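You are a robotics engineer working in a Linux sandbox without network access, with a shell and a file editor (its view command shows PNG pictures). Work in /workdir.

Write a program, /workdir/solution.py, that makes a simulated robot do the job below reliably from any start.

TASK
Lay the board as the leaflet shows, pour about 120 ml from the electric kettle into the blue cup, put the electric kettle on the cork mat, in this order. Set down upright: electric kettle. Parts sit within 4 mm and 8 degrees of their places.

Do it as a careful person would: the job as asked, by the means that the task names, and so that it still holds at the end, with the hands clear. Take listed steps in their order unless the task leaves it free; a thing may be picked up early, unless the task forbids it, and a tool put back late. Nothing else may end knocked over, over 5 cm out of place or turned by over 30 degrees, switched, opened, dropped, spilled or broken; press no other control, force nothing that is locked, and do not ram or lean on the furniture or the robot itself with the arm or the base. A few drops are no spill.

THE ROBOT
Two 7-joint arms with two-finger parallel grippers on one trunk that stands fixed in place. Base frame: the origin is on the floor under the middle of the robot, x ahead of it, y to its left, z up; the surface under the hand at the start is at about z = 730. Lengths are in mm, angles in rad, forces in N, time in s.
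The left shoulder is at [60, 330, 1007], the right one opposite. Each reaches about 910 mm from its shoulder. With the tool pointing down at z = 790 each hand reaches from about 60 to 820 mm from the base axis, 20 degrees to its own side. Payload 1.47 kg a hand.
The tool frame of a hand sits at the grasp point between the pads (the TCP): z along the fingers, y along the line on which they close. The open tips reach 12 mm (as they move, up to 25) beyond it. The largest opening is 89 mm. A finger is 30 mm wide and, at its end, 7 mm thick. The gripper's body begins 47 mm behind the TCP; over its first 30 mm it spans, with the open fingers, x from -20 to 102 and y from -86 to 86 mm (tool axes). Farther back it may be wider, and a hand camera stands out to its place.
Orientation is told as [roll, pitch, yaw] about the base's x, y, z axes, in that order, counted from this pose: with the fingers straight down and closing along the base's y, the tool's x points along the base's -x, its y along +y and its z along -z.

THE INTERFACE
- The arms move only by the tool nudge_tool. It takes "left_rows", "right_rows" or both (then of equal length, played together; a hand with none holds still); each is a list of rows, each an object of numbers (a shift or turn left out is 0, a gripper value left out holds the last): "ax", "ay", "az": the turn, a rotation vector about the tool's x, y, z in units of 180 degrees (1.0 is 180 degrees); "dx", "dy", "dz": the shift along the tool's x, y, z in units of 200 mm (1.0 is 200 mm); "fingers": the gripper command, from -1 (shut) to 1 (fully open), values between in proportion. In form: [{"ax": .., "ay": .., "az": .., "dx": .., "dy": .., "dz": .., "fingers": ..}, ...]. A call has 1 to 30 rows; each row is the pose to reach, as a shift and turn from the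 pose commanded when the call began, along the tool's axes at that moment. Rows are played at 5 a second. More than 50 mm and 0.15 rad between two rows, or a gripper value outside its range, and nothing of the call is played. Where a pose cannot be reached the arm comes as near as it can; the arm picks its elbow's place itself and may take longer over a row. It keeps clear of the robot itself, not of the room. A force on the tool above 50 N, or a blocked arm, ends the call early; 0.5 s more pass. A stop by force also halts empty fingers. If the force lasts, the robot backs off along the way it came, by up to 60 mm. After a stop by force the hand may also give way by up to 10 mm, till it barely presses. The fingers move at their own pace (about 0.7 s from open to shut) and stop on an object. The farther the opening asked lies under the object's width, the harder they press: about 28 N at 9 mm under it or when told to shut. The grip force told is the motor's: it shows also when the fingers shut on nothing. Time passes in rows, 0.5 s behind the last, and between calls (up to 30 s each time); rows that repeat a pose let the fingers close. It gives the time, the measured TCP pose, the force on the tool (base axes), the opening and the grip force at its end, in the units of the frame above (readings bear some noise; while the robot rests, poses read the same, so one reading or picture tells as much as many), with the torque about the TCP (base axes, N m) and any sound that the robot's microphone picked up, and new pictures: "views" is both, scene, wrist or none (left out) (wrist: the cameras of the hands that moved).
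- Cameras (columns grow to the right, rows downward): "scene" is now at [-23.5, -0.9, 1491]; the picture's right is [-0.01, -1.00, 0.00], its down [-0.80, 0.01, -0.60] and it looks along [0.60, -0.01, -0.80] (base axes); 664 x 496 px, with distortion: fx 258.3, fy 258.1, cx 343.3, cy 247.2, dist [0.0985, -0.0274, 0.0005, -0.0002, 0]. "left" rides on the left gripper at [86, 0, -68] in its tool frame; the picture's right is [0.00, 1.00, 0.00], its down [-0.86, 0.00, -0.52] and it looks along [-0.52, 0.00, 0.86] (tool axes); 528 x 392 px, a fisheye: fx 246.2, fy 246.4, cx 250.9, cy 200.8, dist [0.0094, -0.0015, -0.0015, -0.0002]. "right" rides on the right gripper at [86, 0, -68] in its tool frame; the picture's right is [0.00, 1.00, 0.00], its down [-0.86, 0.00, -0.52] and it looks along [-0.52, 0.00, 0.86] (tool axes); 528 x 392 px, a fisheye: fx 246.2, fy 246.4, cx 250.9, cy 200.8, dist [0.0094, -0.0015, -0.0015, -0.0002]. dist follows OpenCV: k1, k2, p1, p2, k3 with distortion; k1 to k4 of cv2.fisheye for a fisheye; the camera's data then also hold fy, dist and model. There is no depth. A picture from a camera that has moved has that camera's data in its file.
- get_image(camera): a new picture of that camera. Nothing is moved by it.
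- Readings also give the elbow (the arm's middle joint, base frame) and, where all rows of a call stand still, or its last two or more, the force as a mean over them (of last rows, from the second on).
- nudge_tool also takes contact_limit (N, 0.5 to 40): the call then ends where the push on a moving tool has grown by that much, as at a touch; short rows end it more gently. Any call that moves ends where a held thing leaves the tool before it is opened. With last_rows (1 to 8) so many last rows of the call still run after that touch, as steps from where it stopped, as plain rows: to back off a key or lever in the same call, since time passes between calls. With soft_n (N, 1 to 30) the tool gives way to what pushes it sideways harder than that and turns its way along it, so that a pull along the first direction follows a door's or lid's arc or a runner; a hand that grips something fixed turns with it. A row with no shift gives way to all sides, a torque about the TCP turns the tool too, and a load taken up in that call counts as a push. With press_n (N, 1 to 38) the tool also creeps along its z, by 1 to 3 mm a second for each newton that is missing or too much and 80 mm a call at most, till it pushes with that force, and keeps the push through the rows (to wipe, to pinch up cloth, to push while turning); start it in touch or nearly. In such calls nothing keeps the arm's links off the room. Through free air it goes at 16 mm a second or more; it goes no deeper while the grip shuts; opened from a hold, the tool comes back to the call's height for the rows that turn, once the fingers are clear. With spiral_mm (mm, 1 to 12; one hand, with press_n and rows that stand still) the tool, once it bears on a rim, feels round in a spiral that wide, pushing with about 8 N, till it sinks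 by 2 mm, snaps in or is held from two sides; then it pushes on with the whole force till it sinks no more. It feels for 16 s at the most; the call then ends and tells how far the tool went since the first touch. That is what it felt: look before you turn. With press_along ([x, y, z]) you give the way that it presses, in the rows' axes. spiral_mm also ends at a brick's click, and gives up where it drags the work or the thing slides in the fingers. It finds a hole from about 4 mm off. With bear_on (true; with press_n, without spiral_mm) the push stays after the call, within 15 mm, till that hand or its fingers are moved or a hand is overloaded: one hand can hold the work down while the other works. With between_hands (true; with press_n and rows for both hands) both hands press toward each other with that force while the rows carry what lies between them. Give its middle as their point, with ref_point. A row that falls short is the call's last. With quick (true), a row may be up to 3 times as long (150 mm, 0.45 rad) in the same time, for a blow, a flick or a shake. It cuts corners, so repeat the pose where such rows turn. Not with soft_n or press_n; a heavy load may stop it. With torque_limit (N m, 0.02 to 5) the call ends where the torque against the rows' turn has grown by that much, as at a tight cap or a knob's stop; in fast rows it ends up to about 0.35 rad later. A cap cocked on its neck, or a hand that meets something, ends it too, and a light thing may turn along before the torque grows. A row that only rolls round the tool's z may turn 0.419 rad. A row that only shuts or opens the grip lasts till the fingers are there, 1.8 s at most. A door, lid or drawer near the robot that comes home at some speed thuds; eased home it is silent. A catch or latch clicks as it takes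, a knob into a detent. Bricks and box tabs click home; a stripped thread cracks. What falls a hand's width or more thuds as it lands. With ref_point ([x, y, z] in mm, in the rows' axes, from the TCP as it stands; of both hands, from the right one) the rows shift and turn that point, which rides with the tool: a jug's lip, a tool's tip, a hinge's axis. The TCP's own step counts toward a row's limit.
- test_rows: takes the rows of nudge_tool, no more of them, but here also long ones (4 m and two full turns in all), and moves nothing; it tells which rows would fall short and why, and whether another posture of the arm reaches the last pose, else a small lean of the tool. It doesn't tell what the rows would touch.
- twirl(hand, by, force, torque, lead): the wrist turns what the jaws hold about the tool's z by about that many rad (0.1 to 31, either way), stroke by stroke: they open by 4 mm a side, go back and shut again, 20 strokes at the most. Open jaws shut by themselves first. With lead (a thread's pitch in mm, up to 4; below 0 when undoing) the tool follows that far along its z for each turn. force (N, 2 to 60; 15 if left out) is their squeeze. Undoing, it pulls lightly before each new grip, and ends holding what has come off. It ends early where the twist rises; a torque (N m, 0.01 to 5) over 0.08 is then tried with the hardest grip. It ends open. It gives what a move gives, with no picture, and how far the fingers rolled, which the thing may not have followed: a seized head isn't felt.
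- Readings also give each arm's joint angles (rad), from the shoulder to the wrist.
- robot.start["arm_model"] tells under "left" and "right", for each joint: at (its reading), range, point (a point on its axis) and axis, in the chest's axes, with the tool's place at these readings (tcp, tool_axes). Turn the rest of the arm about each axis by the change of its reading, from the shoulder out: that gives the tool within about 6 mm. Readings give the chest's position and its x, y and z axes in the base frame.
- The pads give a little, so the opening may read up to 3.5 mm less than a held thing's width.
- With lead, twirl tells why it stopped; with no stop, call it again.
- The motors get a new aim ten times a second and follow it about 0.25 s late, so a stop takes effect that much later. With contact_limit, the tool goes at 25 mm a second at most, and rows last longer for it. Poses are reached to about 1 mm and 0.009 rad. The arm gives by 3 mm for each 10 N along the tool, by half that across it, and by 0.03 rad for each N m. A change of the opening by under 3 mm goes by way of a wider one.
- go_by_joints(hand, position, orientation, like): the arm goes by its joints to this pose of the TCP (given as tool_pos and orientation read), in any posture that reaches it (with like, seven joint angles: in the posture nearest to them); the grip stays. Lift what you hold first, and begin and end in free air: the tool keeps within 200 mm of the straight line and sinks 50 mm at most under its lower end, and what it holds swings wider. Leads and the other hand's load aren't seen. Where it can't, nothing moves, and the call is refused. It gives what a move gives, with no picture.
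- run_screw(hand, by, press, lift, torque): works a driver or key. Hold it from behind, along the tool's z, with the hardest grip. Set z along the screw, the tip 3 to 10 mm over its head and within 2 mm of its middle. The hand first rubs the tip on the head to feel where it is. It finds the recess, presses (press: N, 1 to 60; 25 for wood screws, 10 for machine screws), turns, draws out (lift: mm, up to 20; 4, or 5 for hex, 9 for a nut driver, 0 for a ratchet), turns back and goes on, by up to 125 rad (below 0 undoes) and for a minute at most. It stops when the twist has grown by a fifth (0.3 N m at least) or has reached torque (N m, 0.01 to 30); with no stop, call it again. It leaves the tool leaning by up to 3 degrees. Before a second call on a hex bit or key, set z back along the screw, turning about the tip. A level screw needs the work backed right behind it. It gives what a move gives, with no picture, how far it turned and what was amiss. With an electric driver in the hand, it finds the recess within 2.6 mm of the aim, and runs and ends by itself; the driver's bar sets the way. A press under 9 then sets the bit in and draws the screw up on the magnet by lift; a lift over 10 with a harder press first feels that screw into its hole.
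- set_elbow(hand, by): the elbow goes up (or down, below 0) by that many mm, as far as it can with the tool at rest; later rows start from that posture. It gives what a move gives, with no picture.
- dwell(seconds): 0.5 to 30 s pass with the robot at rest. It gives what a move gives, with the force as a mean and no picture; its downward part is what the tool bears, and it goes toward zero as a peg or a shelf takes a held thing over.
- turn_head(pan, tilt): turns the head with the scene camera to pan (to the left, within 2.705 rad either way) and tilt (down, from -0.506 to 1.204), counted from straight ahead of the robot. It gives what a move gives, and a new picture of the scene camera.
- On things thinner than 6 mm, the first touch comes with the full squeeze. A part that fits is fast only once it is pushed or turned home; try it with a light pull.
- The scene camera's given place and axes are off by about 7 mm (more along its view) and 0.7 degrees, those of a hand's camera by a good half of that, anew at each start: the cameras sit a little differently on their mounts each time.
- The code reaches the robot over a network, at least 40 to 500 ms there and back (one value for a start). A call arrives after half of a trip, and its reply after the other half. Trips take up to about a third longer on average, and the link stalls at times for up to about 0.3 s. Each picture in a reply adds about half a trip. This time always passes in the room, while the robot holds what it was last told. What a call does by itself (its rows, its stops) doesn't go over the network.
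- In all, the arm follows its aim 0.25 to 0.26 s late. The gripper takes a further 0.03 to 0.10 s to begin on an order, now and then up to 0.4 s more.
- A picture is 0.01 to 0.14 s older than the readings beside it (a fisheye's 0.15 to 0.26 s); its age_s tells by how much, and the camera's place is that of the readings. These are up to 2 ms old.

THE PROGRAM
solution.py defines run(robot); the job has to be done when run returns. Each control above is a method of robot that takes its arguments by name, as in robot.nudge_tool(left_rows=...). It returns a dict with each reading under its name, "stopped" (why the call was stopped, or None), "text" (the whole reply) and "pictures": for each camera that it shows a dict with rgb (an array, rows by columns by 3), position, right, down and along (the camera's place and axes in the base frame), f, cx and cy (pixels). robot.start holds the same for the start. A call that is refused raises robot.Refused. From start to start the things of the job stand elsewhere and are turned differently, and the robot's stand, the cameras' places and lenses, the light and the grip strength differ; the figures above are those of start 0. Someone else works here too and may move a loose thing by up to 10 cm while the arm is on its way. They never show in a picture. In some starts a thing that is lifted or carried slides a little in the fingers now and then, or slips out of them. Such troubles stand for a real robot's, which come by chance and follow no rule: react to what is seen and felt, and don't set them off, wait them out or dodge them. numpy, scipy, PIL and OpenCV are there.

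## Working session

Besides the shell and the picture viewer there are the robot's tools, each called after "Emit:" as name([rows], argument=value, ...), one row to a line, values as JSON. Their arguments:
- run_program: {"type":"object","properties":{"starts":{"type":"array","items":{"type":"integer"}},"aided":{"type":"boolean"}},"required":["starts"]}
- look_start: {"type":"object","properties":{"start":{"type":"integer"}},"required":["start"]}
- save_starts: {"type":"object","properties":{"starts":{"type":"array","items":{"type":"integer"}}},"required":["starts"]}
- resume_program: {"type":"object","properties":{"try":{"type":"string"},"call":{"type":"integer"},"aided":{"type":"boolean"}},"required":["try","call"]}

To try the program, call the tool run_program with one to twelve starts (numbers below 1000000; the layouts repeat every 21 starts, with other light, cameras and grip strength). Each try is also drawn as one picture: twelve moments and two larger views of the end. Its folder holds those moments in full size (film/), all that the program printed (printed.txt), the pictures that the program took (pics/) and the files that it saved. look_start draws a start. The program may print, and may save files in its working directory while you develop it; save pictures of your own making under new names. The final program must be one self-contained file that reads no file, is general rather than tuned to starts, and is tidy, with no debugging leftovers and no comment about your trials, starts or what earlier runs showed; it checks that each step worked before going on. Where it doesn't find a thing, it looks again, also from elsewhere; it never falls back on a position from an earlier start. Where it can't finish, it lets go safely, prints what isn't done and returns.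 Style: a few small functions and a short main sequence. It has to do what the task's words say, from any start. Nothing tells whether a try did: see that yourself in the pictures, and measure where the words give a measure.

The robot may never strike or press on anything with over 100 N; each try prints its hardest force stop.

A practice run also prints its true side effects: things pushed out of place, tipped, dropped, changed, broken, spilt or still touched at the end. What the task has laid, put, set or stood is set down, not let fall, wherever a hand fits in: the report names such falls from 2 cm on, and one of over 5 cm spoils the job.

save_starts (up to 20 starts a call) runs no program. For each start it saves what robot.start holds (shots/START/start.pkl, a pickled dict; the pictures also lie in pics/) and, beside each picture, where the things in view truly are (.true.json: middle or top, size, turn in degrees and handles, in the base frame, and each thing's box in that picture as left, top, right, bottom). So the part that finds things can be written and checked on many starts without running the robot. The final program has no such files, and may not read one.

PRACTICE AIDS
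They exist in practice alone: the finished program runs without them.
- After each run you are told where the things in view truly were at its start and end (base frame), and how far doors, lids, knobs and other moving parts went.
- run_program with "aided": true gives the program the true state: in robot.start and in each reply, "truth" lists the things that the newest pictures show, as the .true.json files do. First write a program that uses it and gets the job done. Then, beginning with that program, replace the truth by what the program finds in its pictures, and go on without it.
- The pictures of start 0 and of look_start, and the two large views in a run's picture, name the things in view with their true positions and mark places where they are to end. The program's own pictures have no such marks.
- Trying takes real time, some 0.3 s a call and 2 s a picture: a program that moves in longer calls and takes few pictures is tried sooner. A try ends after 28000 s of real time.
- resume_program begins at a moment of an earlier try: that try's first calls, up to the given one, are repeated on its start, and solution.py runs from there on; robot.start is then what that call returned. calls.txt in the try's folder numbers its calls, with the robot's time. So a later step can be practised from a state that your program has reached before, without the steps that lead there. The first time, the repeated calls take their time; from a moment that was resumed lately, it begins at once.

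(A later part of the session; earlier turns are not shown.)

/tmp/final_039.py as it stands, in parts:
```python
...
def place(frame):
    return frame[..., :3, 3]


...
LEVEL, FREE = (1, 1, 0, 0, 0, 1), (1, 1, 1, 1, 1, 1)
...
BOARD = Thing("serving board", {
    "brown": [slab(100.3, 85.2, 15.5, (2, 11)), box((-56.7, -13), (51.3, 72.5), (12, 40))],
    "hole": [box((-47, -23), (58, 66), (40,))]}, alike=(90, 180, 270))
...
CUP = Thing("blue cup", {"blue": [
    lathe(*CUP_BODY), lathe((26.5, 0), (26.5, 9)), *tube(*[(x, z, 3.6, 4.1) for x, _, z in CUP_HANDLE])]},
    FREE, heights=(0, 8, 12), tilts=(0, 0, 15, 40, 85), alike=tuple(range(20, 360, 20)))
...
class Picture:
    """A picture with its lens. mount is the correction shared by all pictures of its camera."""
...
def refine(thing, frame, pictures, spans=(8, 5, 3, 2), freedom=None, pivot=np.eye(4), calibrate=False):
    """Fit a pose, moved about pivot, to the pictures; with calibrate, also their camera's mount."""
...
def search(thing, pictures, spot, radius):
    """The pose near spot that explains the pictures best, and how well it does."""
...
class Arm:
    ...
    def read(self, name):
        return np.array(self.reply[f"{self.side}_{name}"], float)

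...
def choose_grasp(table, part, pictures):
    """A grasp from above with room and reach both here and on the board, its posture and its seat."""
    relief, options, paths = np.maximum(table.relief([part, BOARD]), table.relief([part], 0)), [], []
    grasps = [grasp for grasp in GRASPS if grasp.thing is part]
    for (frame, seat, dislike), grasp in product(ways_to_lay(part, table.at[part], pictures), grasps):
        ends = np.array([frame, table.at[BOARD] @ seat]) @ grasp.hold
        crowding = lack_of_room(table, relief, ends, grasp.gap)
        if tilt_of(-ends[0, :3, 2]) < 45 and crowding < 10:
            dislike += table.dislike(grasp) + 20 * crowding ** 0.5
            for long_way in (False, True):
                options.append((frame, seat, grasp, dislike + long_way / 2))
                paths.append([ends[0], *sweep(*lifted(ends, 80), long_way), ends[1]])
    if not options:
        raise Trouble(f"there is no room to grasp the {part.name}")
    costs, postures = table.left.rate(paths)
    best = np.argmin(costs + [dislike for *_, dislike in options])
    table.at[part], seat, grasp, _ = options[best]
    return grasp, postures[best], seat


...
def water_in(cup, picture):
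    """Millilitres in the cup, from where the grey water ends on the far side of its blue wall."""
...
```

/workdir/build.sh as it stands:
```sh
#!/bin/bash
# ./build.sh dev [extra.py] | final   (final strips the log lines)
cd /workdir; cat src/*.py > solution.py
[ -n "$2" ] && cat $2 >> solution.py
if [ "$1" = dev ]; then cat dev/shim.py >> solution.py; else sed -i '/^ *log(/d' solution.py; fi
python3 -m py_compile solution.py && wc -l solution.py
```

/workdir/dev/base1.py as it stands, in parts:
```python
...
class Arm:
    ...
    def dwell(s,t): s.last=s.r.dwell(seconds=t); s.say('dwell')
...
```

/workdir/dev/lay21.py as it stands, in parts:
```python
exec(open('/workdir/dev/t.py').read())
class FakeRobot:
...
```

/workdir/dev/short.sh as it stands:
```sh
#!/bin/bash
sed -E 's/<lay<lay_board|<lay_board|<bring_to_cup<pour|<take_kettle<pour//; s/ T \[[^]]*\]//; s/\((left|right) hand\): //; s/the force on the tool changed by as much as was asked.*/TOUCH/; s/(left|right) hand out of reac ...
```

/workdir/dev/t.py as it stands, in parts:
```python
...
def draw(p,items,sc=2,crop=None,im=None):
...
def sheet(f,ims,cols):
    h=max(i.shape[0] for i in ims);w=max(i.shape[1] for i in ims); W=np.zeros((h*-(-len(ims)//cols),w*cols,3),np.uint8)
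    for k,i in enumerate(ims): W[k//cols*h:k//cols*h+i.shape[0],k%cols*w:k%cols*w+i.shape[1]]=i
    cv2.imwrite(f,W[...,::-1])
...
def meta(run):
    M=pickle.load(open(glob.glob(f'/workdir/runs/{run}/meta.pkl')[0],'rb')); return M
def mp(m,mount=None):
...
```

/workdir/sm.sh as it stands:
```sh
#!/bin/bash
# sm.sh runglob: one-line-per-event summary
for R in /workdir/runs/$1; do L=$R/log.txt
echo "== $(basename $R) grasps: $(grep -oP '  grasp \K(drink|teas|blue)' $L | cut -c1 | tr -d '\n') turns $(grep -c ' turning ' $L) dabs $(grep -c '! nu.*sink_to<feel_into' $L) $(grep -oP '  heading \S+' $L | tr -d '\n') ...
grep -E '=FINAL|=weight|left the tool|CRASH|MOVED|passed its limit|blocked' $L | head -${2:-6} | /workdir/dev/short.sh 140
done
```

View /tmp/a.png

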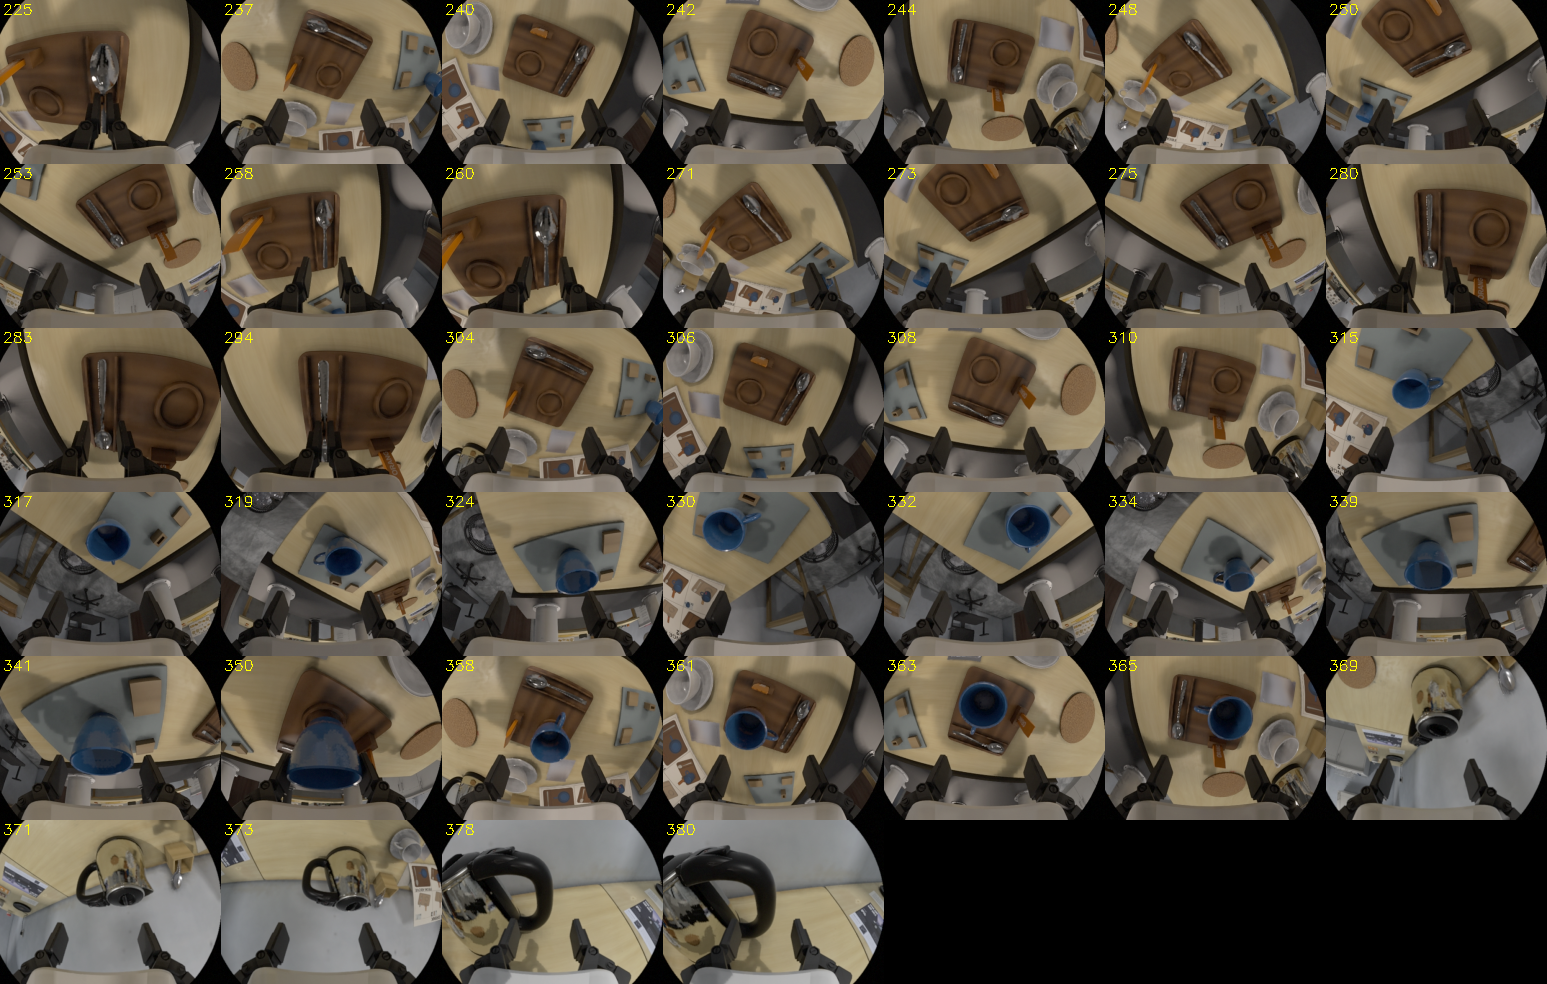

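```bash
cd /workdir && sed -n 43,57p runs/039_start215/calls.txt | tr '\n' ';'; echo; sed -n 79,107p runs/039_start215/calls.txt | tr '\n' ';'; cat > solution.py <<'E'
def run(robot):
    print([l[:300] for l in robot.start["text"].split("\n") if any(k in l for k in ("stop", "hardest", "clock", "left_tool", "left_finger_gap"))])
    print([l[:300] for l in robot.dwell(seconds=0.5)["text"].split("\n") if any(k in l for k in ("stop", "hardest"))])
E
```

```text
43 79.4 s nudge_tool;44 80.8 s go_by_joints;45 82.5 s nudge_tool;46 82.6 s get_image;47 86.1 s nudge_tool;48 86.2 s get_image;49 89.7 s nudge_tool;50 89.7 s get_image;51 93.2 s nudge_tool;52 93.3 s get_image;53 98.3 s go_by_joints;54 98.4 s get_image;55 101.0 s nudge_tool;56 101.1 s get_image;57 102.4 s nudge_tool;
79 140.4 s nudge_tool;80 142.0 s nudge_tool;81 144.2 s nudge_tool;82 145.6 s nudge_tool;83 150.0 s go_by_joints;84 151.0 s nudge_tool;85 152.8 s nudge_tool;86 152.8 s get_image;87 156.3 s nudge_tool;88 156.4 s get_image;89 159.9 s nudge_tool;90 160.0 s get_image;91 163.5 s nudge_tool;92 163.6 s get_image;93 165.0 s nudge_tool;94 169.7 s go_by_joints;95 170.4 s nudge_tool;96 170.5 s get_image;97 174.0 s nudge_tool;98 174.1 s get_image;99 177.6 s nudge_tool;100 177.6 s get_image;101 180.6 s nudge_tool;102 182.4 s go_by_joints;103 183.6 s nudge_tool;104 185.0 s nudge_tool;105 185.1 s get_image;106 187.7 s nudge_tool;107 187.8 s get_image;
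```

Emit:
resume_program(try="039_start215", call=52, aided=true)

```text
start 215: the program ran to its end; ended at 94 s after 1 calls; force stops 0; side effects: none; picture: runs/040_start215/film.png
truly, at the start (base frame, mm): serving board middle [399.0, -81.0, 750.0], turned 167.0 degrees; drink stick middle [279.0, 231.0, 790.0], turned -74.0 degrees; long teaspoon middle [351.0, 163.0, 757.0], turned 16.0 degrees; blue cup middle [359.0, 324.0, 774.0], turned 148.0 degrees; electric kettle middle [769.0, -395.0, 831.0], turned -101.0 degrees; cork mat middle [461.0, -377.0, 734.0], turned 22.0 degrees; crockery board middle [327.0, 245.0, 748.0], turned -74.0 degrees; silver sachet middle [587.0, -2.0, 733.0]
truly, at the end (base frame, mm): serving board middle [399.0, -81.0, 750.0], turned 167.0 degrees; drink stick middle [375.0, -111.0, 745.0], turned -11.0 degrees; long teaspoon middle [351.0, 163.0, 757.0], turned 16.0 degrees; blue cup middle [359.0, 324.0, 774.0], turned 148.0 degrees; electric kettle middle [769.0, -395.0, 831.0], turned -101.0 degrees; cork mat middle [461.0, -377.0, 734.0], turned 22.0 degrees; cup middle [614.0, -167.0, 767.0], turned -86.0 degrees; silver sachet middle [587.0, -2.0, 733.0]; saucer middle [613.0, -150.0, 741.0], turned -90.0 degrees; crockery board middle [327.0, 245.0, 748.0], turned -74.0 degrees; serving leaflet middle [728.0, 168.0, 863.0], turned -73.0 degrees
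truly, parts that move: kettle lid turns from 0 (shut) to 82 (open) degrees: -0 at the start, -0 to -0 on the way, -0 at the end
[]
[]
```

Emit:
resume_program(try="039_start215", call=300, aided=true)

```text
start 215: the program ran to its end; ended at 500 s after 1 calls; force stops 0; side effects: none; picture: runs/041_start215/film.png
truly, at the start (base frame, mm): serving board middle [399.0, -81.0, 750.0], turned 167.0 degrees; drink stick middle [279.0, 231.0, 790.0], turned -74.0 degrees; long teaspoon middle [351.0, 163.0, 757.0], turned 16.0 degrees; blue cup middle [359.0, 324.0, 774.0], turned 148.0 degrees; electric kettle middle [769.0, -395.0, 831.0], turned -101.0 degrees; cork mat middle [461.0, -377.0, 734.0], turned 22.0 degrees; crockery board middle [327.0, 245.0, 748.0], turned -74.0 degrees; silver sachet middle [587.0, -2.0, 733.0]
truly, at the end (base frame, mm): serving board middle [399.0, -81.0, 750.0], turned 167.0 degrees; drink stick middle [420.0, -148.0, 794.0], turned 167.0 degrees; long teaspoon middle [343.0, 153.0, 757.0], turned 27.0 degrees; blue cup middle [331.0, 243.0, 774.0], turned 151.0 degrees; electric kettle middle [769.0, -395.0, 831.0], turned -101.0 degrees; cork mat middle [461.0, -377.0, 734.0], turned 22.0 degrees; crockery board middle [327.0, 245.0, 748.0], turned -74.0 degrees; silver sachet middle [587.0, -2.0, 733.0]; serving leaflet middle [728.0, 168.0, 863.0], turned -73.0 degrees
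truly, parts that move: kettle lid turns from 0 (shut) to 82 (open) degrees: -0 at the start, -0 to -0 on the way, -0 at the end; kettle switch turns from 0 (shut) to 14 (open) degrees: 0 at the start, 0 to 0 on the way, 0 at the end
[]
[]
```

```bash
cd /workdir && awk 'NR>=28 && NR<=330 {printf "%s:%s%.1f ", $1, substr($4,1,2), $2-p} {p=$2}' runs/039_start215/calls.txt; echo; echo; awk 'NR>330 {printf "%s:%s%.1f ", $1, substr($4,1,2), $2-p} {p=$2}' runs/039_start215/calls.txt
```

```text
28:ge0.1 29:nu2.2 30:go2.3 31:nu0.8 32:nu1.3 33:ge0.1 34:nu2.7 35:ge0.0 36:nu1.4 37:nu1.6 38:nu0.8 39:nu1.7 40:nu1.8 41:nu6.3 42:nu1.7 43:nu2.2 44:go1.4 45:nu1.7 46:ge0.1 47:nu3.5 48:ge0.1 49:nu3.5 50:ge0.0 51:nu3.5 52:ge0.1 53:go5.0 54:ge0.1 55:nu2.6 56:ge0.1 57:nu1.3 58:ge0.0 59:go4.7 60:nu1.1 61:nu1.4 62:ge0.1 63:nu2.6 64:ge0.1 65:nu1.1 66:nu1.6 67:nu0.8 68:nu0.8 69:nu0.7 70:nu1.6 71:nu1.8 72:nu6.6 73:nu2.8 74:nu1.6 75:ge0.0 76:nu1.7 77:nu1.8 78:nu2.2 79:nu2.9 80:nu1.6 81:nu2.2 82:nu1.4 83:go4.4 84:nu1.0 85:nu1.8 86:ge0.0 87:nu3.5 88:ge0.1 89:nu3.5 90:ge0.1 91:nu3.5 92:ge0.1 93:nu1.4 94:go4.7 95:nu0.7 96:ge0.1 97:nu3.5 98:ge0.1 99:nu3.5 100:ge0.0 101:nu3.0 102:go1.8 103:nu1.2 104:nu1.4 105:ge0.1 106:nu2.6 107:ge0.1 108:nu1.4 109:nu1.6 110:nu0.8 111:nu0.7 112:nu0.8 113:nu1.6 114:nu2.0 115:nu1.7 116:nu2.2 117:nu1.0 118:go3.9 119:nu1.1 120:nu1.8 121:ge0.1 122:nu3.5 123:ge0.0 124:nu3.6 125:ge0.0 126:nu3.5 127:ge0.1 128:nu1.5 129:go4.6 130:nu0.8 131:ge0.1 132:nu3.5 133:ge0.0 134:nu3.5 135:ge0.1 136:nu3.2 137:go2.7 138:nu1.2 139:nu1.4 140:ge0.0 141:nu2.6 142:ge0.1 143:nu1.5 144:nu1.6 145:nu0.7 146:nu1.8 147:nu2.0 148:nu4.8 149:nu1.6 150:ge0.1 151:nu1.6 152:nu0.8 153:nu0.8 154:nu2.8 155:nu1.6 156:nu2.2 157:nu1.4 158:go2.0 159:nu0.9 160:nu2.0 161:ge0.1 162:nu3.5 163:ge0.0 164:nu3.5 165:ge0.1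 166:nu3.4 167:ge0.1 168:nu1.3 169:go4.6 170:nu1.0 171:ge0.1 172:nu3.4 173:ge0.1 174:nu3.5 175:ge0.1 176:nu2.9 177:go2.8 178:nu1.2 179:nu1.4 180:ge0.0 181:nu2.7 182:ge0.1 183:nu1.4 184:nu1.6 185:nu0.8 186:nu1.0 187:nu0.7 188:nu1.8 189:nu1.8 190:nu2.0 191:nu1.6 192:ge0.1 193:nu1.6 194:nu0.8 195:nu0.8 196:nu2.4 197:nu1.6 198:nu2.1 199:nu1.4 200:go2.2 201:nu0.9 202:nu2.0 203:ge0.1 204:nu3.5 205:ge0.1 206:nu3.5 207:ge0.1 208:nu3.5 209:ge0.1 210:nu1.3 211:go4.6 212:nu1.0 213:ge0.0 214:nu3.5 215:ge0.1 216:nu3.5 217:ge0.0 218:nu2.7 219:go3.4 220:nu1.1 221:nu1.4 222:ge0.1 223:nu2.7 224:ge0.0 225:nu1.6 226:nu2.0 227:nu0.7 228:nu1.4 229:nu2.2 230:nu1.2 231:go1.2 232:nu1.0 233:nu1.9 234:ge0.1 235:nu3.5 236:ge0.1 237:nu3.5 238:ge0.0 239:nu3.2 240:go1.6 241:nu1.2 242:nu1.4 243:ge0.1 244:nu2.6 245:ge0.1 246:nu1.4 247:nu1.6 248:nu0.7 249:nu0.8 250:nu1.0 251:nu0.8 252:nu1.7 253:nu2.0 254:nu2.1 255:nu1.5 256:ge0.1 257:nu1.6 258:nu2.6 259:nu1.6 260:nu2.2 261:nu1.3 262:go5.6 263:nu1.0 264:nu1.9 265:ge0.1 266:nu3.5 267:ge0.1 268:nu3.5 269:ge0.1 270:nu3.5 271:ge0.0 272:nu1.8 273:go5.2 274:nu0.7 275:ge0.1 276:nu3.5 277:ge0.1 278:nu3.5 279:ge0.0 280:nu8.2 281:go1.8 282:nu0.9 283:nu1.4 284:ge0.1 285:nu1.1 286:nu1.0 287:go2.3 288:nu0.7 289:ge0.1 290:nu3.5 291:ge0.0 292:nu3.5 293:ge0.1 294:nu7.3 295:go1.7 296:nu1.0 297:nu1.4 298:ge0.0 299:nu2.7 300:ge0.1 301:nu1.8 302:nu1.6 303:nu0.8 304:nu1.5 305:nu2.0 306:nu4.9 307:nu1.6 308:ge0.0 309:nu1.7 310:nu2.3 311:nu1.5 312:nu2.2 313:nu1.2 314:go4.0 315:nu1.0 316:ge0.1 317:nu3.6 318:ge0.0 319:nu3.7 320:ge0.1 321:nu3.4 322:ge0.1 323:nu1.7 324:go2.7 325:go2.8 326:ge0.0 327:nu2.2 328:ge0.1 329:nu2.1 330:ge0.1 

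331:go9.5 332:nu1.6 333:nu1.4 334:ge0.1 335:nu1.6 336:ge0.1 337:nu1.6 338:nu2.5 339:nu0.8 340:nu1.8 341:nu3.9 342:te0.2 343:go1.7 344:ge0.1 345:nu6.7 346:nu2.0 347:ge0.1 348:ge0.1 349:nu2.9 350:ge0.0 351:nu2.2 352:ge0.1 353:nu2.1 354:ge0.1 355:nu2.1 356:ge0.1 357:nu1.9 358:ge0.1 359:nu2.2 360:ge0.1 361:nu2.0 362:ge0.1 363:nu1.8 364:nu1.4 365:ge0.1 366:nu1.9 367:ge0.1 368:nu1.3 369:ge0.0 370:nu1.3 371:ge0.1 372:nu1.2 373:ge0.1 374:nu1.3 375:ge0.1 376:nu1.2 377:ge0.1 378:nu1.4 379:ge0.0 380:nu1.3 381:ge0.0 382:nu1.3 383:ge0.1 384:nu1.6 385:ge0.0 386:nu1.3 387:ge0.1 388:nu1.1 389:ge0.0 390:nu1.3 391:ge0.1 392:nu1.0 393:ge0.1 394:nu1.2 395:ge0.1 396:nu1.0 397:ge0.1 398:nu1.1 399:ge0.0 400:nu1.1 401:ge0.1 402:nu1.0 403:ge0.1 404:nu1.1 405:ge0.1 406:nu1.0 407:ge0.1 408:nu1.0 409:ge0.1 410:nu1.1 411:ge0.0 412:nu1.1 413:ge0.1 414:nu1.0 415:ge0.0 416:nu1.1 417:ge0.1 418:nu1.0 419:ge0.1 420:nu1.1 421:ge0.1 422:nu1.0 423:ge0.1 424:nu1.0 425:ge0.1 426:nu1.1 427:ge0.0 428:nu1.3 429:nu1.6 430:nu6.7 431:te0.1 432:nu6.3 433:go2.1 434:ge0.1 435:go2.1 436:te0.3 437:nu2.1 438:go2.8 439:ge0.1 440:go3.0 441:nu2.3 442:nu3.9 443:nu0.8 444:nu0.8 445:nu0.7 446:nu3.3 447:nu2.3 448:nu1.6 449:go4.9 450:nu1.7 451:ge0.1 452:nu3.5 453:ge0.1 454:go6.0 455:tu1.0 456:go8.7 457:nu0.9 458:ge0.1 459:nu3.5 460:ge0.1 461:nu3.5 462:ge0.0 463:nu3.5 464:ge0.1 465:nu1.5 466:go3.2 467:go0.9 
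```

```bash
cd /workdir && cp /tmp/final_039.py solution.py && cat > dev/water.py <<'E'
exec(open('/workdir/dev/t.py').read())
def load(f,mount):
    d=json.load(open(f[:-4]+'.json')); d['rgb']=cv2.imread(f)[...,::-1]; return Picture(d,mount,89)
ims=[]
for run in sorted(glob.glob('/workdir/runs/'+sys.argv[1])):
    F=sorted(glob.glob(run+'/pics/*_left.png')); mount=np.eye(4)
    P=[load(f,mount) for f in F[1:8]]
    c=P[0].camera; spot=place(c)+c[:3,2]*(742-c[2,3])/c[2,2]
    b,_=search(BOARD,P[:4],spot,150); 
    b,q=refine(BOARD,b,P,(12,8,5,3,2,2),calibrate=True)
    E=[load(f,mount) for f in F[-4:]]
    cup,q=search(CUP,E,place(b),200)
    w=[water_in(cup,p) for p in E]
    last=[]
    for f in F[-12:-4]:
        p=load(f,mount); k,q2=refine(CUP,cup,[p],(8,4,2),LEVEL)
        if norm(place(p.camera)-place(cup))<380 and q2>.3: last.append(round(water_in(k,p)))
    print(os.path.basename(run),'q%.2f'%q,'from above',np.int32(w),'while pouring',last[-4:],flush=True)
    im=draw(E[0],[(CUP,cup)],2,260); cv2.putText(im,run[-3:],(2,14),0,.5,(255,255,0),1); ims.append(im)
sheet('/tmp/a.png',ims,6)
E
python3 dev/water.py '034_*'; python3 dev/water.py '039_*'
```

```text
034_start120 q0.80 from above [114 115 113 110] while pouring [118, 124, 122, 122]
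034_start124 q0.89 from above [118 112 112 112] while pouring [117, 115, 116, 117]
034_start127 q0.78 from above [130 123 121 120] while pouring [119, 120, 119, 0]
034_start128 q0.92 from above [121 121 121 121] while pouring [112, 114, 114, 114]
034_start129 q0.87 from above [125   0 126 129] while pouring [124, 126, 126, 126]
034_start131 q0.91 from above [112 113 113 112] while pouring [113, 118, 118, 116]
039_start210 q0.89 from above [122 116 122 120] while pouring [108, 110, 120, 119]
039_start211 q0.84 from above [120 119 117 116] while pouring [112, 116, 119, 0]
039_start212 q0.92 from above [120 121 117 117] while pouring [103, 107, 114, 119]
039_start213 q0.91 from above [120 123 117 120] while pouring [106, 105, 110, 118]
039_start214 q0.93 from above [118 115 113 115] while pouring [107, 109, 113, 118]
039_start215 q0.86 from above [124 128 127 121] while pouring [107, 102, 116, 116]
039_start216 q0.92 from above [118 114 112 113] while pouring [95, 108, 116, 118]
039_start217 q0.93 from above [121 125 120 121] while pouring [106, 109, 117, 120]
039_start218 q0.88 from above [120 118 117 118] while pouring [101, 109, 112, 114]
039_start219 q0.92 from above [131 134 131 129] while pouring [106, 110, 114, 127]
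039_start220 q0.84 from above [111 108 104 110] while pouring [110, 110, 113, 0]
```

View /tmp/a.png

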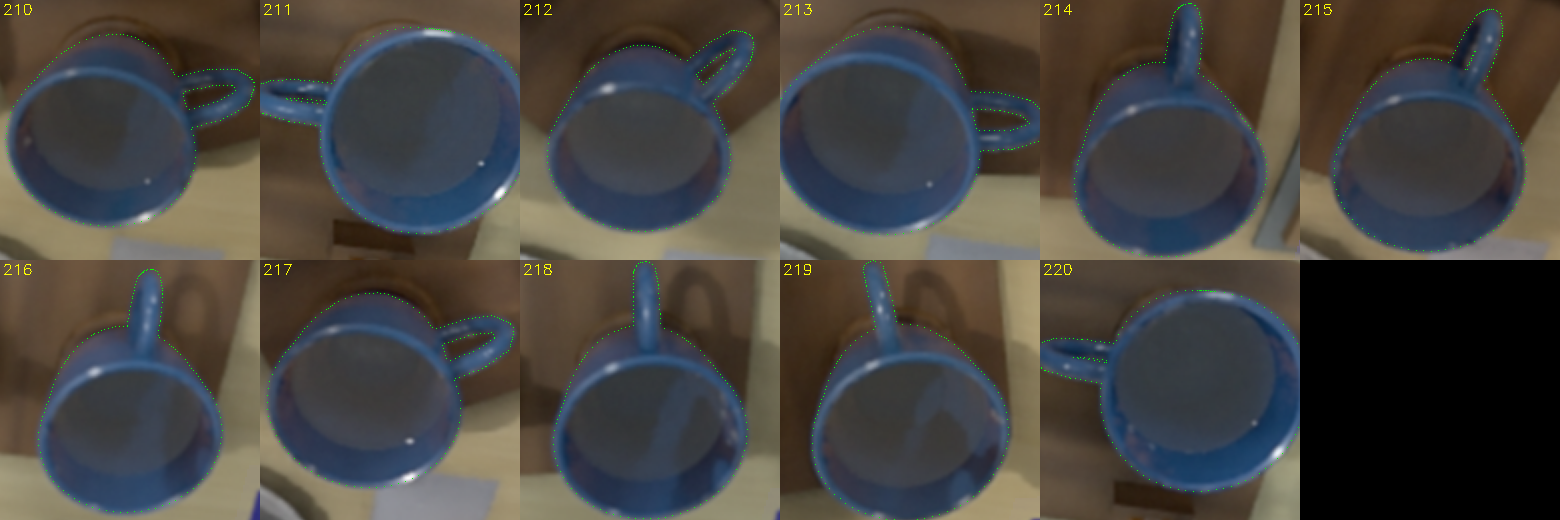

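```bash
cd /workdir && for r in runs/02[0-7]_* runs/034_*; do [ -f $r/log.txt ] || continue; n=${r##*start}; echo "$((n%21)) $n $(grep -oP '  grasp \K(drink|teas|blue)' $r/log.txt | cut -c1 | tr -d '\n' | cut -c1-8)$(grep -c 'left the tool' $r/log.txt | sed 's/^0$//')$(grep -c 'passed its limit' $r/log.txt | sed 's/^0$//; s/^[1-9]/!F/')"; done | sort -n | awk '{a[$1]=a[$1]" "$2":"$3} END {for(i=0;i<21;i++) print i, a[i]}'; ./build.sh dev
```

```text
0  105:dtb 63:dddtb2 63:dddtbb1 84:dtb
1  106:dtb 127:dtb 22:dtb 22:dtb 43:dtb 85:dtb
2  107:dtb 128:dtb 23:dtb 65:dtb 86:dttb1
3  108:dtb 129:dttb 45:dtb 87:dtb
4  109:dtbbb1 25: 25:dtb 46:dtb 88:dtb
5  110:dtb 131:dtb 47:dtb 89:dtb
6  111:dtb 27:dtb 69:dtbbtttt 90:dtb
7  112:dtb 28:dtb 70:dtb 91:dtb
8  113:dtbb 29:dtb 50:dtb 92:dtb
9  114:dtbb 30:dtb 30:dtb 30:dtttbb2 93:dtb
10  31:dtb 73:dtb 94:dtb
11  32:dtb 95:dtb
12  54:dtb 75:dtbb 96:dtb
13  34:dtb 34:dtb 97:dtb
14  35:dtb 35:dtb 56:dttb 77:dtbb 98:dtbb
15  120:dtb 36:dttbb1 57:dttb 99:dtbb
16  100:dtb 58:dtb
17  101:dtb 38:dtb 80:dtb
18  102:dtb 39:dtb 81:dtb
19  103:dtbb 124:dtbb 40:dtbb 61:dttbb1
20  104:dtbb 104:dttttttt1 41:dtb 62:dtbb
1482 solution.py
```

Emit:
run_program(starts=[215,213,218], aided=true)

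```text
start 215: the program ran to its end; ended at 519 s after 334 calls; force stops 0; side effects: none; picture: runs/042_start215/film.png
truly, at the start (base frame, mm): serving board middle [399.0, -81.0, 750.0], turned 167.0 degrees; drink stick middle [279.0, 231.0, 790.0], turned -74.0 degrees; long teaspoon middle [351.0, 163.0, 757.0], turned 16.0 degrees; blue cup middle [359.0, 324.0, 774.0], turned 148.0 degrees; electric kettle middle [769.0, -395.0, 831.0], turned -101.0 degrees; cork mat middle [461.0, -377.0, 734.0], turned 22.0 degrees; crockery board middle [327.0, 245.0, 748.0], turned -74.0 degrees; silver sachet middle [587.0, -2.0, 733.0]
truly, at the end (base frame, mm): serving board middle [399.0, -81.0, 750.0], turned 167.0 degrees; drink stick middle [419.0, -149.0, 794.0], turned 167.0 degrees; long teaspoon middle [333.0, -64.0, 749.0], turned -103.0 degrees; blue cup middle [424.0, -61.0, 778.0], turned 167.0 degrees; electric kettle middle [488.0, -402.0, 839.0], turned -45.0 degrees; cork mat middle [460.0, -377.0, 734.0], turned 22.0 degrees; kettle lid middle [463.0, -378.0, 932.0], turned to -0.0 degrees (shut 0.0, open 82.0); kettle switch middle [528.0, -442.0, 937.0], turned to 0.0 degrees (shut 0.0, open 14.0)
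truly, parts that move: kettle lid turns from 0 (shut) to 82 (open) degrees: -0 at the start, -0 to -0 on the way, -0 at the end; kettle switch turns from 0 (shut) to 14 (open) degrees: 0 at the start, 0 to 0 on the way, 0 at the end

start 213: the program ran to its end; ended at 663 s after 351 calls; force stops 0; side effects: none; picture: runs/042_start213/film.png
truly, at the start (base frame, mm): serving board middle [490.0, 9.0, 750.0], turned 99.0 degrees; drink stick middle [379.0, 293.0, 790.0], turned -77.0 degrees; long teaspoon middle [446.0, 221.0, 757.0], turned 13.0 degrees; blue cup middle [604.0, 304.0, 766.0], turned 57.0 degrees; electric kettle middle [791.0, -350.0, 831.0], turned 105.0 degrees; cork mat middle [452.0, -306.0, 734.0], turned 151.0 degrees
truly, at the end (base frame, mm): serving board middle [490.0, 10.0, 750.0], turned 99.0 degrees; drink stick middle [435.0, -34.0, 794.0], turned 99.0 degrees; long teaspoon middle [480.0, 79.0, 749.0], turned -171.0 degrees; blue cup middle [518.0, -6.0, 778.0], turned 99.0 degrees; electric kettle middle [478.0, -332.0, 839.0], turned -46.0 degrees; cork mat middle [452.0, -306.0, 734.0], turned 151.0 degrees; kettle switch middle [518.0, -372.0, 937.0], turned to 0.0 degrees (shut 0.0, open 14.0); kettle lid middle [454.0, -306.0, 932.0], turned to -0.0 degrees (shut 0.0, open 82.0)
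truly, parts that move: kettle switch turns from 0 (shut) to 14 (open) degrees: -0 at the start, -0 to -0 on the way, 0 at the end; kettle lid turns from 0 (shut) to 82 (open) degrees: -0 at the start, -0 to -0 on the way, -0 at the end

start 218: the program ran to its end; ended at 614 s after 335 calls; force stops 0; side effects: none; picture: runs/042_start218/film.png
truly, at the start (base frame, mm): serving board middle [407.0, 96.0, 750.0], turned -167.0 degrees; drink stick middle [351.0, 359.0, 790.0], turned -90.0 degrees; long teaspoon middle [401.0, 274.0, 757.0], turned 0.0 degrees; blue cup middle [551.0, 412.0, 766.0], turned 75.0 degrees; electric kettle middle [726.0, -322.0, 831.0], turned 71.0 degrees; cork mat middle [445.0, -201.0, 734.0], turned -59.0 degrees; cup middle [664.0, -67.0, 767.0], turned -86.0 degrees; kettle switch middle [743.0, -269.0, 929.0], turned to -0.0 degrees (shut 0.0, open 14.0); saucer middle [663.0, -50.0, 741.0], turned -90.0 degrees; silver sachet middle [637.0, 98.0, 733.0]
truly, at the end (base frame, mm): serving board middle [408.0, 96.0, 750.0], turned -166.0 degrees; drink stick middle [457.0, 43.0, 794.0], turned -167.0 degrees; long teaspoon middle [342.0, 79.0, 749.0], turned -77.0 degrees; blue cup middle [422.0, 124.0, 778.0], turned -167.0 degrees; electric kettle middle [472.0, -226.0, 839.0], turned -44.0 degrees; cork mat middle [445.0, -201.0, 734.0], turned -59.0 degrees; kettle switch middle [513.0, -266.0, 937.0], turned to 0.0 degrees (shut 0.0, open 14.0); kettle lid middle [447.0, -202.0, 932.0], turned to -0.0 degrees (shut 0.0, open 82.0); crockery board middle [401.0, 359.0, 748.0], turned -90.0 degrees
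truly, parts that move: kettle switch turns from 0 (shut) to 14 (open) degrees: -0 at the start, -0 to -0 on the way, 0 at the end; kettle lid turns from 0 (shut) to 82 (open) degrees: -0 at the start, -0 to -0 on the way, -0 at the end
```

```bash
cd /workdir && ./sm.sh '042_*' 6; for r in runs/039_* runs/042_*; do echo -n "$(basename $r) "; awk '{a[NR]=sprintf("%s%.1f ", substr($4,1,2), $2-p); p=$2; if ($4=="turn_head") t=NR} END {for(i=t-17;i<t-3;i++) printf "%s", a[i]; print ""}' $r/calls.txt; done; grep -E 'lower_kettle|let_go<put_on' runs/042_start215/log.txt | cut -c1-170 | head; grep -h 'passed its limit' runs/0[2-4]*/log.txt | cut -c1-200 | head
```

```text
== 042_start213 grasps: dtbb turns 2 dabs 0   heading -60 =water [121, 120, 120] 
121/240 ! nu l [565.8 169.1 845.3] F [0. -1.7 -0.6] g 0.0 21.9 carry<set_in_place row 11 the held thing left the tool; the commanded pose is
351/663 =FINAL [-0.8 -0.3 0.5 0. 0.] [-1. 0.1 0.3 -0. 0.] [-0.2 0.2 0. 0. 0.] kettle [0.6 0.3 7.5] 0
== 042_start215 grasps: dtbb turns 0 dabs 11   heading -60 =water [124, 125, 125] 
334/519 =FINAL [0.2 -0.3 0.5 0. 0.] [-2.2 -1.3 0.3 -0. 0.] [0.1 -0.1 0. 0. 0.] kettle [2.2 0.8 7.5] 0
== 042_start218 grasps: dtb turns 2 dabs 0   heading -40 =water [126, 122, 125] 
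335/614 =FINAL [-0. 1.3 0.5 1. 0.] [-1.9 0.1 0.3 1. 0.] [-0.6 1.1 0. 1. 0.] kettle [0.7 0.4 7.5] 0
039_start210 nu2.9 go2.1 ge0.2 go2.7 nu2.7 nu3.9 nu0.8 nu1.1 nu2.9 nu2.2 nu2.0 go2.1 nu1.9 ge0.2 
039_start211 nu5.7 go2.1 ge0.3 go2.9 nu2.3 nu4.2 nu0.9 nu1.0 nu3.2 nu2.3 nu2.5 go4.4 nu1.9 ge0.2 
039_start212 nu2.1 go2.7 ge0.1 go2.0 nu2.6 nu4.1 nu0.9 nu0.8 nu2.9 nu2.2 nu1.7 go2.6 nu1.8 ge0.2 
039_start213 nu5.1 go3.7 ge0.3 go4.1 nu2.6 nu4.3 nu0.9 nu1.0 nu3.2 nu2.3 nu1.8 go2.5 nu2.0 ge0.2 
039_start214 go2.7 ge0.1 go3.8 nu2.7 nu3.9 nu0.7 nu0.8 nu0.8 nu2.2 nu2.2 nu1.4 go2.5 nu1.8 ge0.1 
039_start215 go2.8 ge0.1 go3.0 nu2.3 nu3.9 nu0.8 nu0.8 nu0.7 nu3.3 nu2.3 nu1.6 go4.9 nu1.7 ge0.1 
039_start216 nu1.7 go2.4 ge0.2 go2.4 nu2.5 nu4.4 nu0.9 nu0.9 nu2.9 nu2.3 nu1.7 go1.9 nu1.9 ge0.2 
039_start217 go1.5 ge0.1 go2.7 nu2.6 nu3.9 nu0.8 nu0.9 nu0.8 nu2.5 nu2.2 nu1.8 go4.6 nu1.8 ge0.1 
039_start218 nu2.2 go1.9 ge0.2 go1.9 nu2.7 nu4.1 nu1.0 nu0.9 nu3.1 nu3.1 nu1.7 go2.5 nu1.9 ge0.3 
039_start219 nu2.3 go2.5 ge0.5 go1.9 nu2.7 nu3.7 nu0.9 nu0.8 nu2.8 nu2.3 nu2.5 go2.2 nu1.7 ge0.2 
039_start220 nu5.0 go1.4 ge0.2 go2.5 nu2.4 nu4.3 nu0.8 nu0.9 nu3.0 nu2.2 nu2.4 go2.7 nu2.6 ge0.1 
042_start213 nu5.1 go1.4 ge0.3 go2.4 nu2.8 nu4.2 nu1.0 nu0.9 nu2.7 nu2.5 nu2.5 go2.1 nu2.0 ge0.2 
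042_start215 nu2.1 go6.4 ge0.0 go3.2 nu2.3 nu4.2 nu0.8 nu0.7 nu2.5 nu2.1 nu1.7 go4.7 nu1.8 ge0.0 
042_start218 nu2.2 go2.5 ge0.3 go2.6 nu2.7 nu4.3 nu0.9 nu1.0 nu3.0 nu2.3 nu1.8 go2.4 nu1.9 ge0.3 
309/461 . nu r [ 563.9 -480.3  879.9] F [ 0.1  0.  -7.6] T [-0.82, -0.76, -0.01] g 29.4 27.9 lower_kettle<put_on_mat<put_on_mat  
310/465 ! nu r [ 563.9 -481.2  850.7] F [-0.5  0.2 -5.9] T [-0.68, -0.72, -0.01] g 29.4 28.3 lower_kettle<put_on_mat<put_on_mat row 18 (right hand): the force on the tool
311/466 . nu r [ 563.9 -480.7  850.7] F [ 0.6 -0.7 -2.4] T [-0.67, -0.59, 0.0] g 29.4 27.6 lower_kettle<put_on_mat<put_on_mat  
312/467 . nu r [ 563.8 -480.6  850.5] F [ 2.2 -2.1  0.1] T [-0.64, -0.53, -0.01] g 29.4 28.2 lower_kettle<put_on_mat<put_on_mat  
313/469 . nu r [ 564.3 -480.9  850.3] F [-0.2 -0.4  0.6] T [-0.02, 0.01, -0.02] g 49.5 0.0 grip<let_go<put_on_mat<put_on_mat  
314/471 . nu r [ 514.6 -532.2  869. ] F [0.6 0.7 0.6] T [-0.04, -0.05, 0.02] g 49.5 0.1 let_go<put_on_mat<put_on_mat  
```

```bash
cd /workdir && grep -h -iE 'over 50|50 N|force on the tool' runs/018_start19/log.txt | cut -c1-260 | grep -v 'grown\|grew' | head -5; grep -c . runs/018_start19/calls.txt; cat dev/short.sh; cat > solution.py <<'E'
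def run(robot):
    print(robot.start["stopped"], [l[:200] for l in robot.dwell(seconds=0.5)["text"].split("\n") if not l.startswith(("left_", "right_", "truth", "chest"))][:8])
E
```

```text
43/79 ! nu l [391.2  27.1 809. ] F [ 0.4 -1.1  0.6] T [-0.03, -0.01, 0.0] g 21.6 27.4 set_in_place<lay<lay_board row 11 (left hand): the force on the tool changed by as much as was asked; the  
84/150 ! nu l [393.3 -82.4 770.4] F [ 0.3 -0.8  0.4] T [0.0, 0.05, -0.02] g 6.8 27.2 set_in_place<lay<lay_board row 11 (left hand): the force on the tool changed by as much as was asked; the  
136/258 ! nu l [337.2  12.2 852.6] F [-0.6  0.  -0.2] T [0.06, -0.16, 0.03] g 78.3 27.9 set_in_place<lay<lay_board row 4 (left hand): the force on the tool changed by as much as was asked; the c 
139/263 ! nu l [340.8  11.8 842.4] F [0.  0.4 3.4] T [0.17, -0.3, 0.04] g 78.3 28.0 move_exactly<set_in_place<lay<lay_board row 9 (left hand): the force on the tool passed its limit at 57 N (the readings ['stops so far: 1, the hardest at 57 N']
140/264 ! nu l [340.2  11.8 842.3] F [0.6 0.5 1.1] T [0.12, -0.2, 0.0] g 78.3 27.5 set_in_place<lay<lay_board row 3 (left hand): the force on the tool changed by as much as was asked; the c ['stops so far: 1, the hardest at 57 N']
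298
#!/bin/bash
sed -E 's/<lay<lay_board|<lay_board|<bring_to_cup<pour|<take_kettle<pour//; s/ T \[[^]]*\]//; s/\((left|right) hand\): //; s/the force on the tool changed by as much as was asked.*/TOUCH/; s/(left|right) hand out of reach, approached as far as the arm can/OOR/; s/\[ +/[/g; s/ +\]/]/g' | awk '{$1=$1};1' | cut -c1-${1:-150}
```

Emit:
resume_program(try="039_start215", call=466, aided=true)

```text
start 215: the program ran to its end; ended at 733 s after 1 calls; force stops 0; side effects: none; picture: runs/043_start215/film.png
truly, at the start (base frame, mm): serving board middle [399.0, -81.0, 750.0], turned 167.0 degrees; drink stick middle [279.0, 231.0, 790.0], turned -74.0 degrees; long teaspoon middle [351.0, 163.0, 757.0], turned 16.0 degrees; blue cup middle [359.0, 324.0, 774.0], turned 148.0 degrees; electric kettle middle [769.0, -395.0, 831.0], turned -101.0 degrees; cork mat middle [461.0, -377.0, 734.0], turned 22.0 degrees; crockery board middle [327.0, 245.0, 748.0], turned -74.0 degrees; silver sachet middle [587.0, -2.0, 733.0]
truly, at the end (base frame, mm): serving board middle [399.0, -81.0, 750.0], turned 167.0 degrees; drink stick middle [420.0, -148.0, 794.0], turned 167.0 degrees; long teaspoon middle [343.0, 153.0, 757.0], turned 27.0 degrees; blue cup middle [424.0, -62.0, 778.0], turned 165.0 degrees; electric kettle middle [480.0, -406.0, 839.0], turned -41.0 degrees; cork mat middle [460.0, -377.0, 734.0], turned 22.0 degrees; kettle lid middle [454.0, -383.0, 932.0], turned to -0.0 degrees (shut 0.0, open 82.0); kettle switch middle [523.0, -443.0, 937.0], turned to 0.0 degrees (shut 0.0, open 14.0)
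truly, parts that move: kettle lid turns from 0 (shut) to 82 (open) degrees: -0 at the start, -0 to -0 on the way, -0 at the end; kettle switch turns from 0 (shut) to 14 (open) degrees: 0 at the start, 0 to 0 on the way, 0 at the end
None ['clock: 733.2', 'head pan, tilt: [0.0, 0.951]']
```

```bash
cd /workdir && cp /tmp/final_039.py solution.py; python3 - <<'E'
import glob,pickle
n=0
for f in sorted(glob.glob('runs/0[2-4]*/meta.pkl')):
    M=pickle.load(open(f,'rb'))
    if not M: continue
    n+=1
    L=[l[:160] for l in M[-1]['last']['text'].split('\n') if 'hardest' in l]
    if L: print(f[5:18],L)
print(n)
E
grep -E 'feel_into|inhand drink|serving board.*track|stick.*seize' runs/042_start215/log.txt | ./dev/short.sh 130 | head -24
```

```text
110
33/59 refine drink stick pic 11 q 0.84 [1.1 -3.7 6.8 5.5 5.6] seize
35/62 refine drink stick pic 12 q 0.62 [1.1 -3.3 3.4 2.7 1.3] seize
35/62 settle drink stick pic 12 q 0.71 [0.6 -1. 0.5 1.4 0.] seize
43/77 inhand drink stick [-1.3 0.3 -0.2 -0.3 0.2]
43/77 refine serving board pic 13 q 0.99 [1.4 -0.4 0. 0.3 0.] track<set_in_place
44/78 . nu l [421.7 -148.8 862.4] F [0.3 0.3 0.] g 6.8 27.8 move_exactly<feel_into_slot<set_in_place
45/79 . nu l [420.9 -150.3 862.8] F [-0.5 -0.2 -0.4] g 6.8 28.0 move_exactly<feel_into_slot<set_in_place
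46/80 . nu l [419.9 -149.3 861.6] F [-0.1 0. 0.5] g 6.8 28.1 move_exactly<feel_into_slot<set_in_place
47/81 ! nu l [420. -149.9 861.4] F [0.3 0.2 0.6] g 6.8 27.3 sink_to<feel_into_slot<set_in_place row 3 TOUCH
48/82 . nu l [421.2 -149.8 863.7] F [-0.4 0.4 -0.6] g 6.8 28.0 move_exactly<feel_into_slot<set_in_place
49/83 ! nu l [421.7 -149.9 861.6] F [-0.1 1.1 0.4] g 6.8 27.6 sink_to<feel_into_slot<set_in_place row 4 TOUCH
50/84 . nu l [419.8 -148.2 863.7] F [-0.3 0.7 0.7] g 6.8 28.1 move_exactly<feel_into_slot<set_in_place
51/85 . nu l [421.4 -149.3 864.] F [-0.4 -0.4 -0.5] g 6.8 27.6 move_exactly<feel_into_slot<set_in_place
52/86 ! nu l [421.4 -149.5 861.4] F [0.1 0.6 0.8] g 6.8 27.9 sink_to<feel_into_slot<set_in_place row 5 TOUCH
53/87 . nu l [420.5 -148.5 863.5] F [0.2 0.1 0.2] g 6.8 27.4 move_exactly<feel_into_slot<set_in_place
54/88 ! nu l [420.6 -148.9 861.6] F [0.3 -1.3 0.1] g 6.8 28.2 sink_to<feel_into_slot<set_in_place row 3 TOUCH
55/89 . nu l [419.6 -149.4 864.3] F [-0.7 -0.1 0.3] g 6.8 27.4 move_exactly<feel_into_slot<set_in_place
56/91 ! nu l [419.7 -149.6 861.4] F [-0.4 -0.5 0.2] g 6.8 28.3 sink_to<feel_into_slot<set_in_place row 5 TOUCH
57/92 . nu l [420. -150.8 863.3] F [-0.5 -1. -0.5] g 6.8 27.9 move_exactly<feel_into_slot<set_in_place
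58/93 ! nu l [419.6 -151. 861.5] F [-0.3 -0.4 0.9] g 6.8 28.2 sink_to<feel_into_slot<set_in_place row 4 TOUCH
59/94 . nu l [421. -149.6 863.5] F [-0.3 -0.1 0.8] g 6.8 27.9 move_exactly<feel_into_slot<set_in_place
60/94 . nu l [420.8 -150.5 864.8] F [-0.5 0.6 -0.1] g 6.8 28.3 move_exactly<feel_into_slot<set_in_place
61/95 . nu l [421.1 -151.3 864.9] F [0. -0.1 0.5] g 6.8 27.7 move_exactly<feel_into_slot<set_in_place
62/97 ! nu l [421.4 -152.1 861.3] F [0. -0.4 1.4] g 6.8 27.4 sink_to<feel_into_slot<set_in_place row 5 TOUCH
```

```bash
cd /workdir && cat > solution.py <<'E'
def run(robot):
    print(robot.start["stopped"], robot.start.get("left_tool_pos"), robot.start.get("left_finger_gap"), [l[:200] for l in robot.dwell(seconds=0.5)["text"].split("\n") if not l.startswith(("left_", "right_", "truth", "chest"))][:8])
E
```

```text
(no output)
```

Emit:
resume_program(try="018_start19", call=139, aided=true)

```text
start 19: the program ran to its end; ended at 264 s after 1 calls; force stops 1, the hardest at 57 N; side effects: sv cup is still touched; sv stick is still touched; picture: runs/044_start19/film.png
truly, at the start (base frame, mm): serving board middle [365.0, -17.0, 750.0], turned -72.0 degrees; drink stick middle [281.0, 303.0, 790.0], turned -99.0 degrees; long teaspoon middle [317.0, 211.0, 757.0], turned -9.0 degrees; blue cup middle [508.0, 331.0, 758.0], turned 73.0 degrees; electric kettle middle [713.0, -418.0, 831.0], turned 108.0 degrees; cork mat middle [393.0, -299.0, 734.0], turned -175.0 degrees; crockery board middle [330.0, 295.0, 748.0], turned -99.0 degrees; cup middle [614.0, -117.0, 767.0], turned -86.0 degrees; saucer middle [613.0, -100.0, 741.0], turned -90.0 degrees; kettle switch middle [695.0, -364.0, 929.0], turned to -0.0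 degrees (shut 0.0, open 14.0); silver sachet middle [587.0, 48.0, 733.0]
truly, at the end (base frame, mm): serving board middle [366.0, -17.0, 750.0], turned -72.0 degrees; drink stick middle [414.0, 35.0, 794.0], turned 109.0 degrees; long teaspoon middle [390.0, -84.0, 749.0], turned 17.0 degrees; blue cup middle [344.0, -7.0, 826.0], turned -67.0 degrees; electric kettle middle [713.0, -418.0, 831.0], turned 108.0 degrees; cork mat middle [393.0, -299.0, 734.0], turned -175.0 degrees; silver sachet middle [587.0, 48.0, 733.0]; crockery board middle [330.0, 295.0, 748.0], turned -99.0 degrees; cup middle [614.0, -117.0, 767.0], turned -86.0 degrees; saucer middle [613.0, -100.0, 741.0], turned -90.0 degrees; kettle switch middle [695.0, -364.0, 929.0], turned to -0.0 degrees (shut 0.0, open 14.0)
truly, parts that move: kettle switch turns from 0 (shut) to 14 (open) degrees: -0 at the start, -0 to -0 on the way, -0 at the end
stopped in row 9 (left hand): the force on the tool passed its limit at 57 N (the readings are from after the stop); the commanded pose is now the measured one [341.1, 11.8, 842.6] 78.4 ['clock: 263.7', 'head pan, tilt: [0.002, 0.951]', 'stops so far: 1, the hardest at 57 N']
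```

Emit:
resume_program(try="039_start215", call=41, aided=true)

```text
start 215: the program ran to its end; ended at 77 s after 1 calls; force stops 0; side effects: none; picture: runs/045_start215/film.png
truly, at the start (base frame, mm): serving board middle [399.0, -81.0, 750.0], turned 167.0 degrees; drink stick middle [279.0, 231.0, 790.0], turned -74.0 degrees; long teaspoon middle [351.0, 163.0, 757.0], turned 16.0 degrees; blue cup middle [359.0, 324.0, 774.0], turned 148.0 degrees; electric kettle middle [769.0, -395.0, 831.0], turned -101.0 degrees; cork mat middle [461.0, -377.0, 734.0], turned 22.0 degrees; crockery board middle [327.0, 245.0, 748.0], turned -74.0 degrees; silver sachet middle [587.0, -2.0, 733.0]
truly, at the end (base frame, mm): serving board middle [399.0, -81.0, 750.0], turned 167.0 degrees; drink stick middle [375.0, -111.0, 745.0], turned -11.0 degrees; long teaspoon middle [351.0, 163.0, 757.0], turned 16.0 degrees; blue cup middle [359.0, 324.0, 774.0], turned 148.0 degrees; electric kettle middle [769.0, -395.0, 831.0], turned -101.0 degrees; cork mat middle [461.0, -377.0, 734.0], turned 22.0 degrees; cup middle [614.0, -167.0, 767.0], turned -86.0 degrees; saucer middle [613.0, -150.0, 741.0], turned -90.0 degrees; silver sachet middle [587.0, -2.0, 733.0]; kettle lid middle [776.0, -361.0, 924.0], turned to -0.0 degrees (shut 0.0, open 82.0); crockery board middle [327.0, 245.0, 748.0], turned -74.0 degrees; wooden cutlery holder middle [838.0, -140.0, 776.0], turned -91.0 degrees; serving leaflet middle [728.0, 168.0, 863.0], turned -73.0 degrees
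truly, parts that move: kettle lid turns from 0 (shut) to 82 (open) degrees: -0 at the start, -0 to -0 on the way, -0 at the end
stopped in row 27 (left hand): the held thing left the tool; the commanded pose is now the measured one [417.5, -145.2, 895.7] 0.0 ['clock: 76.5', 'head pan, tilt: [0.0, 0.951]']
```

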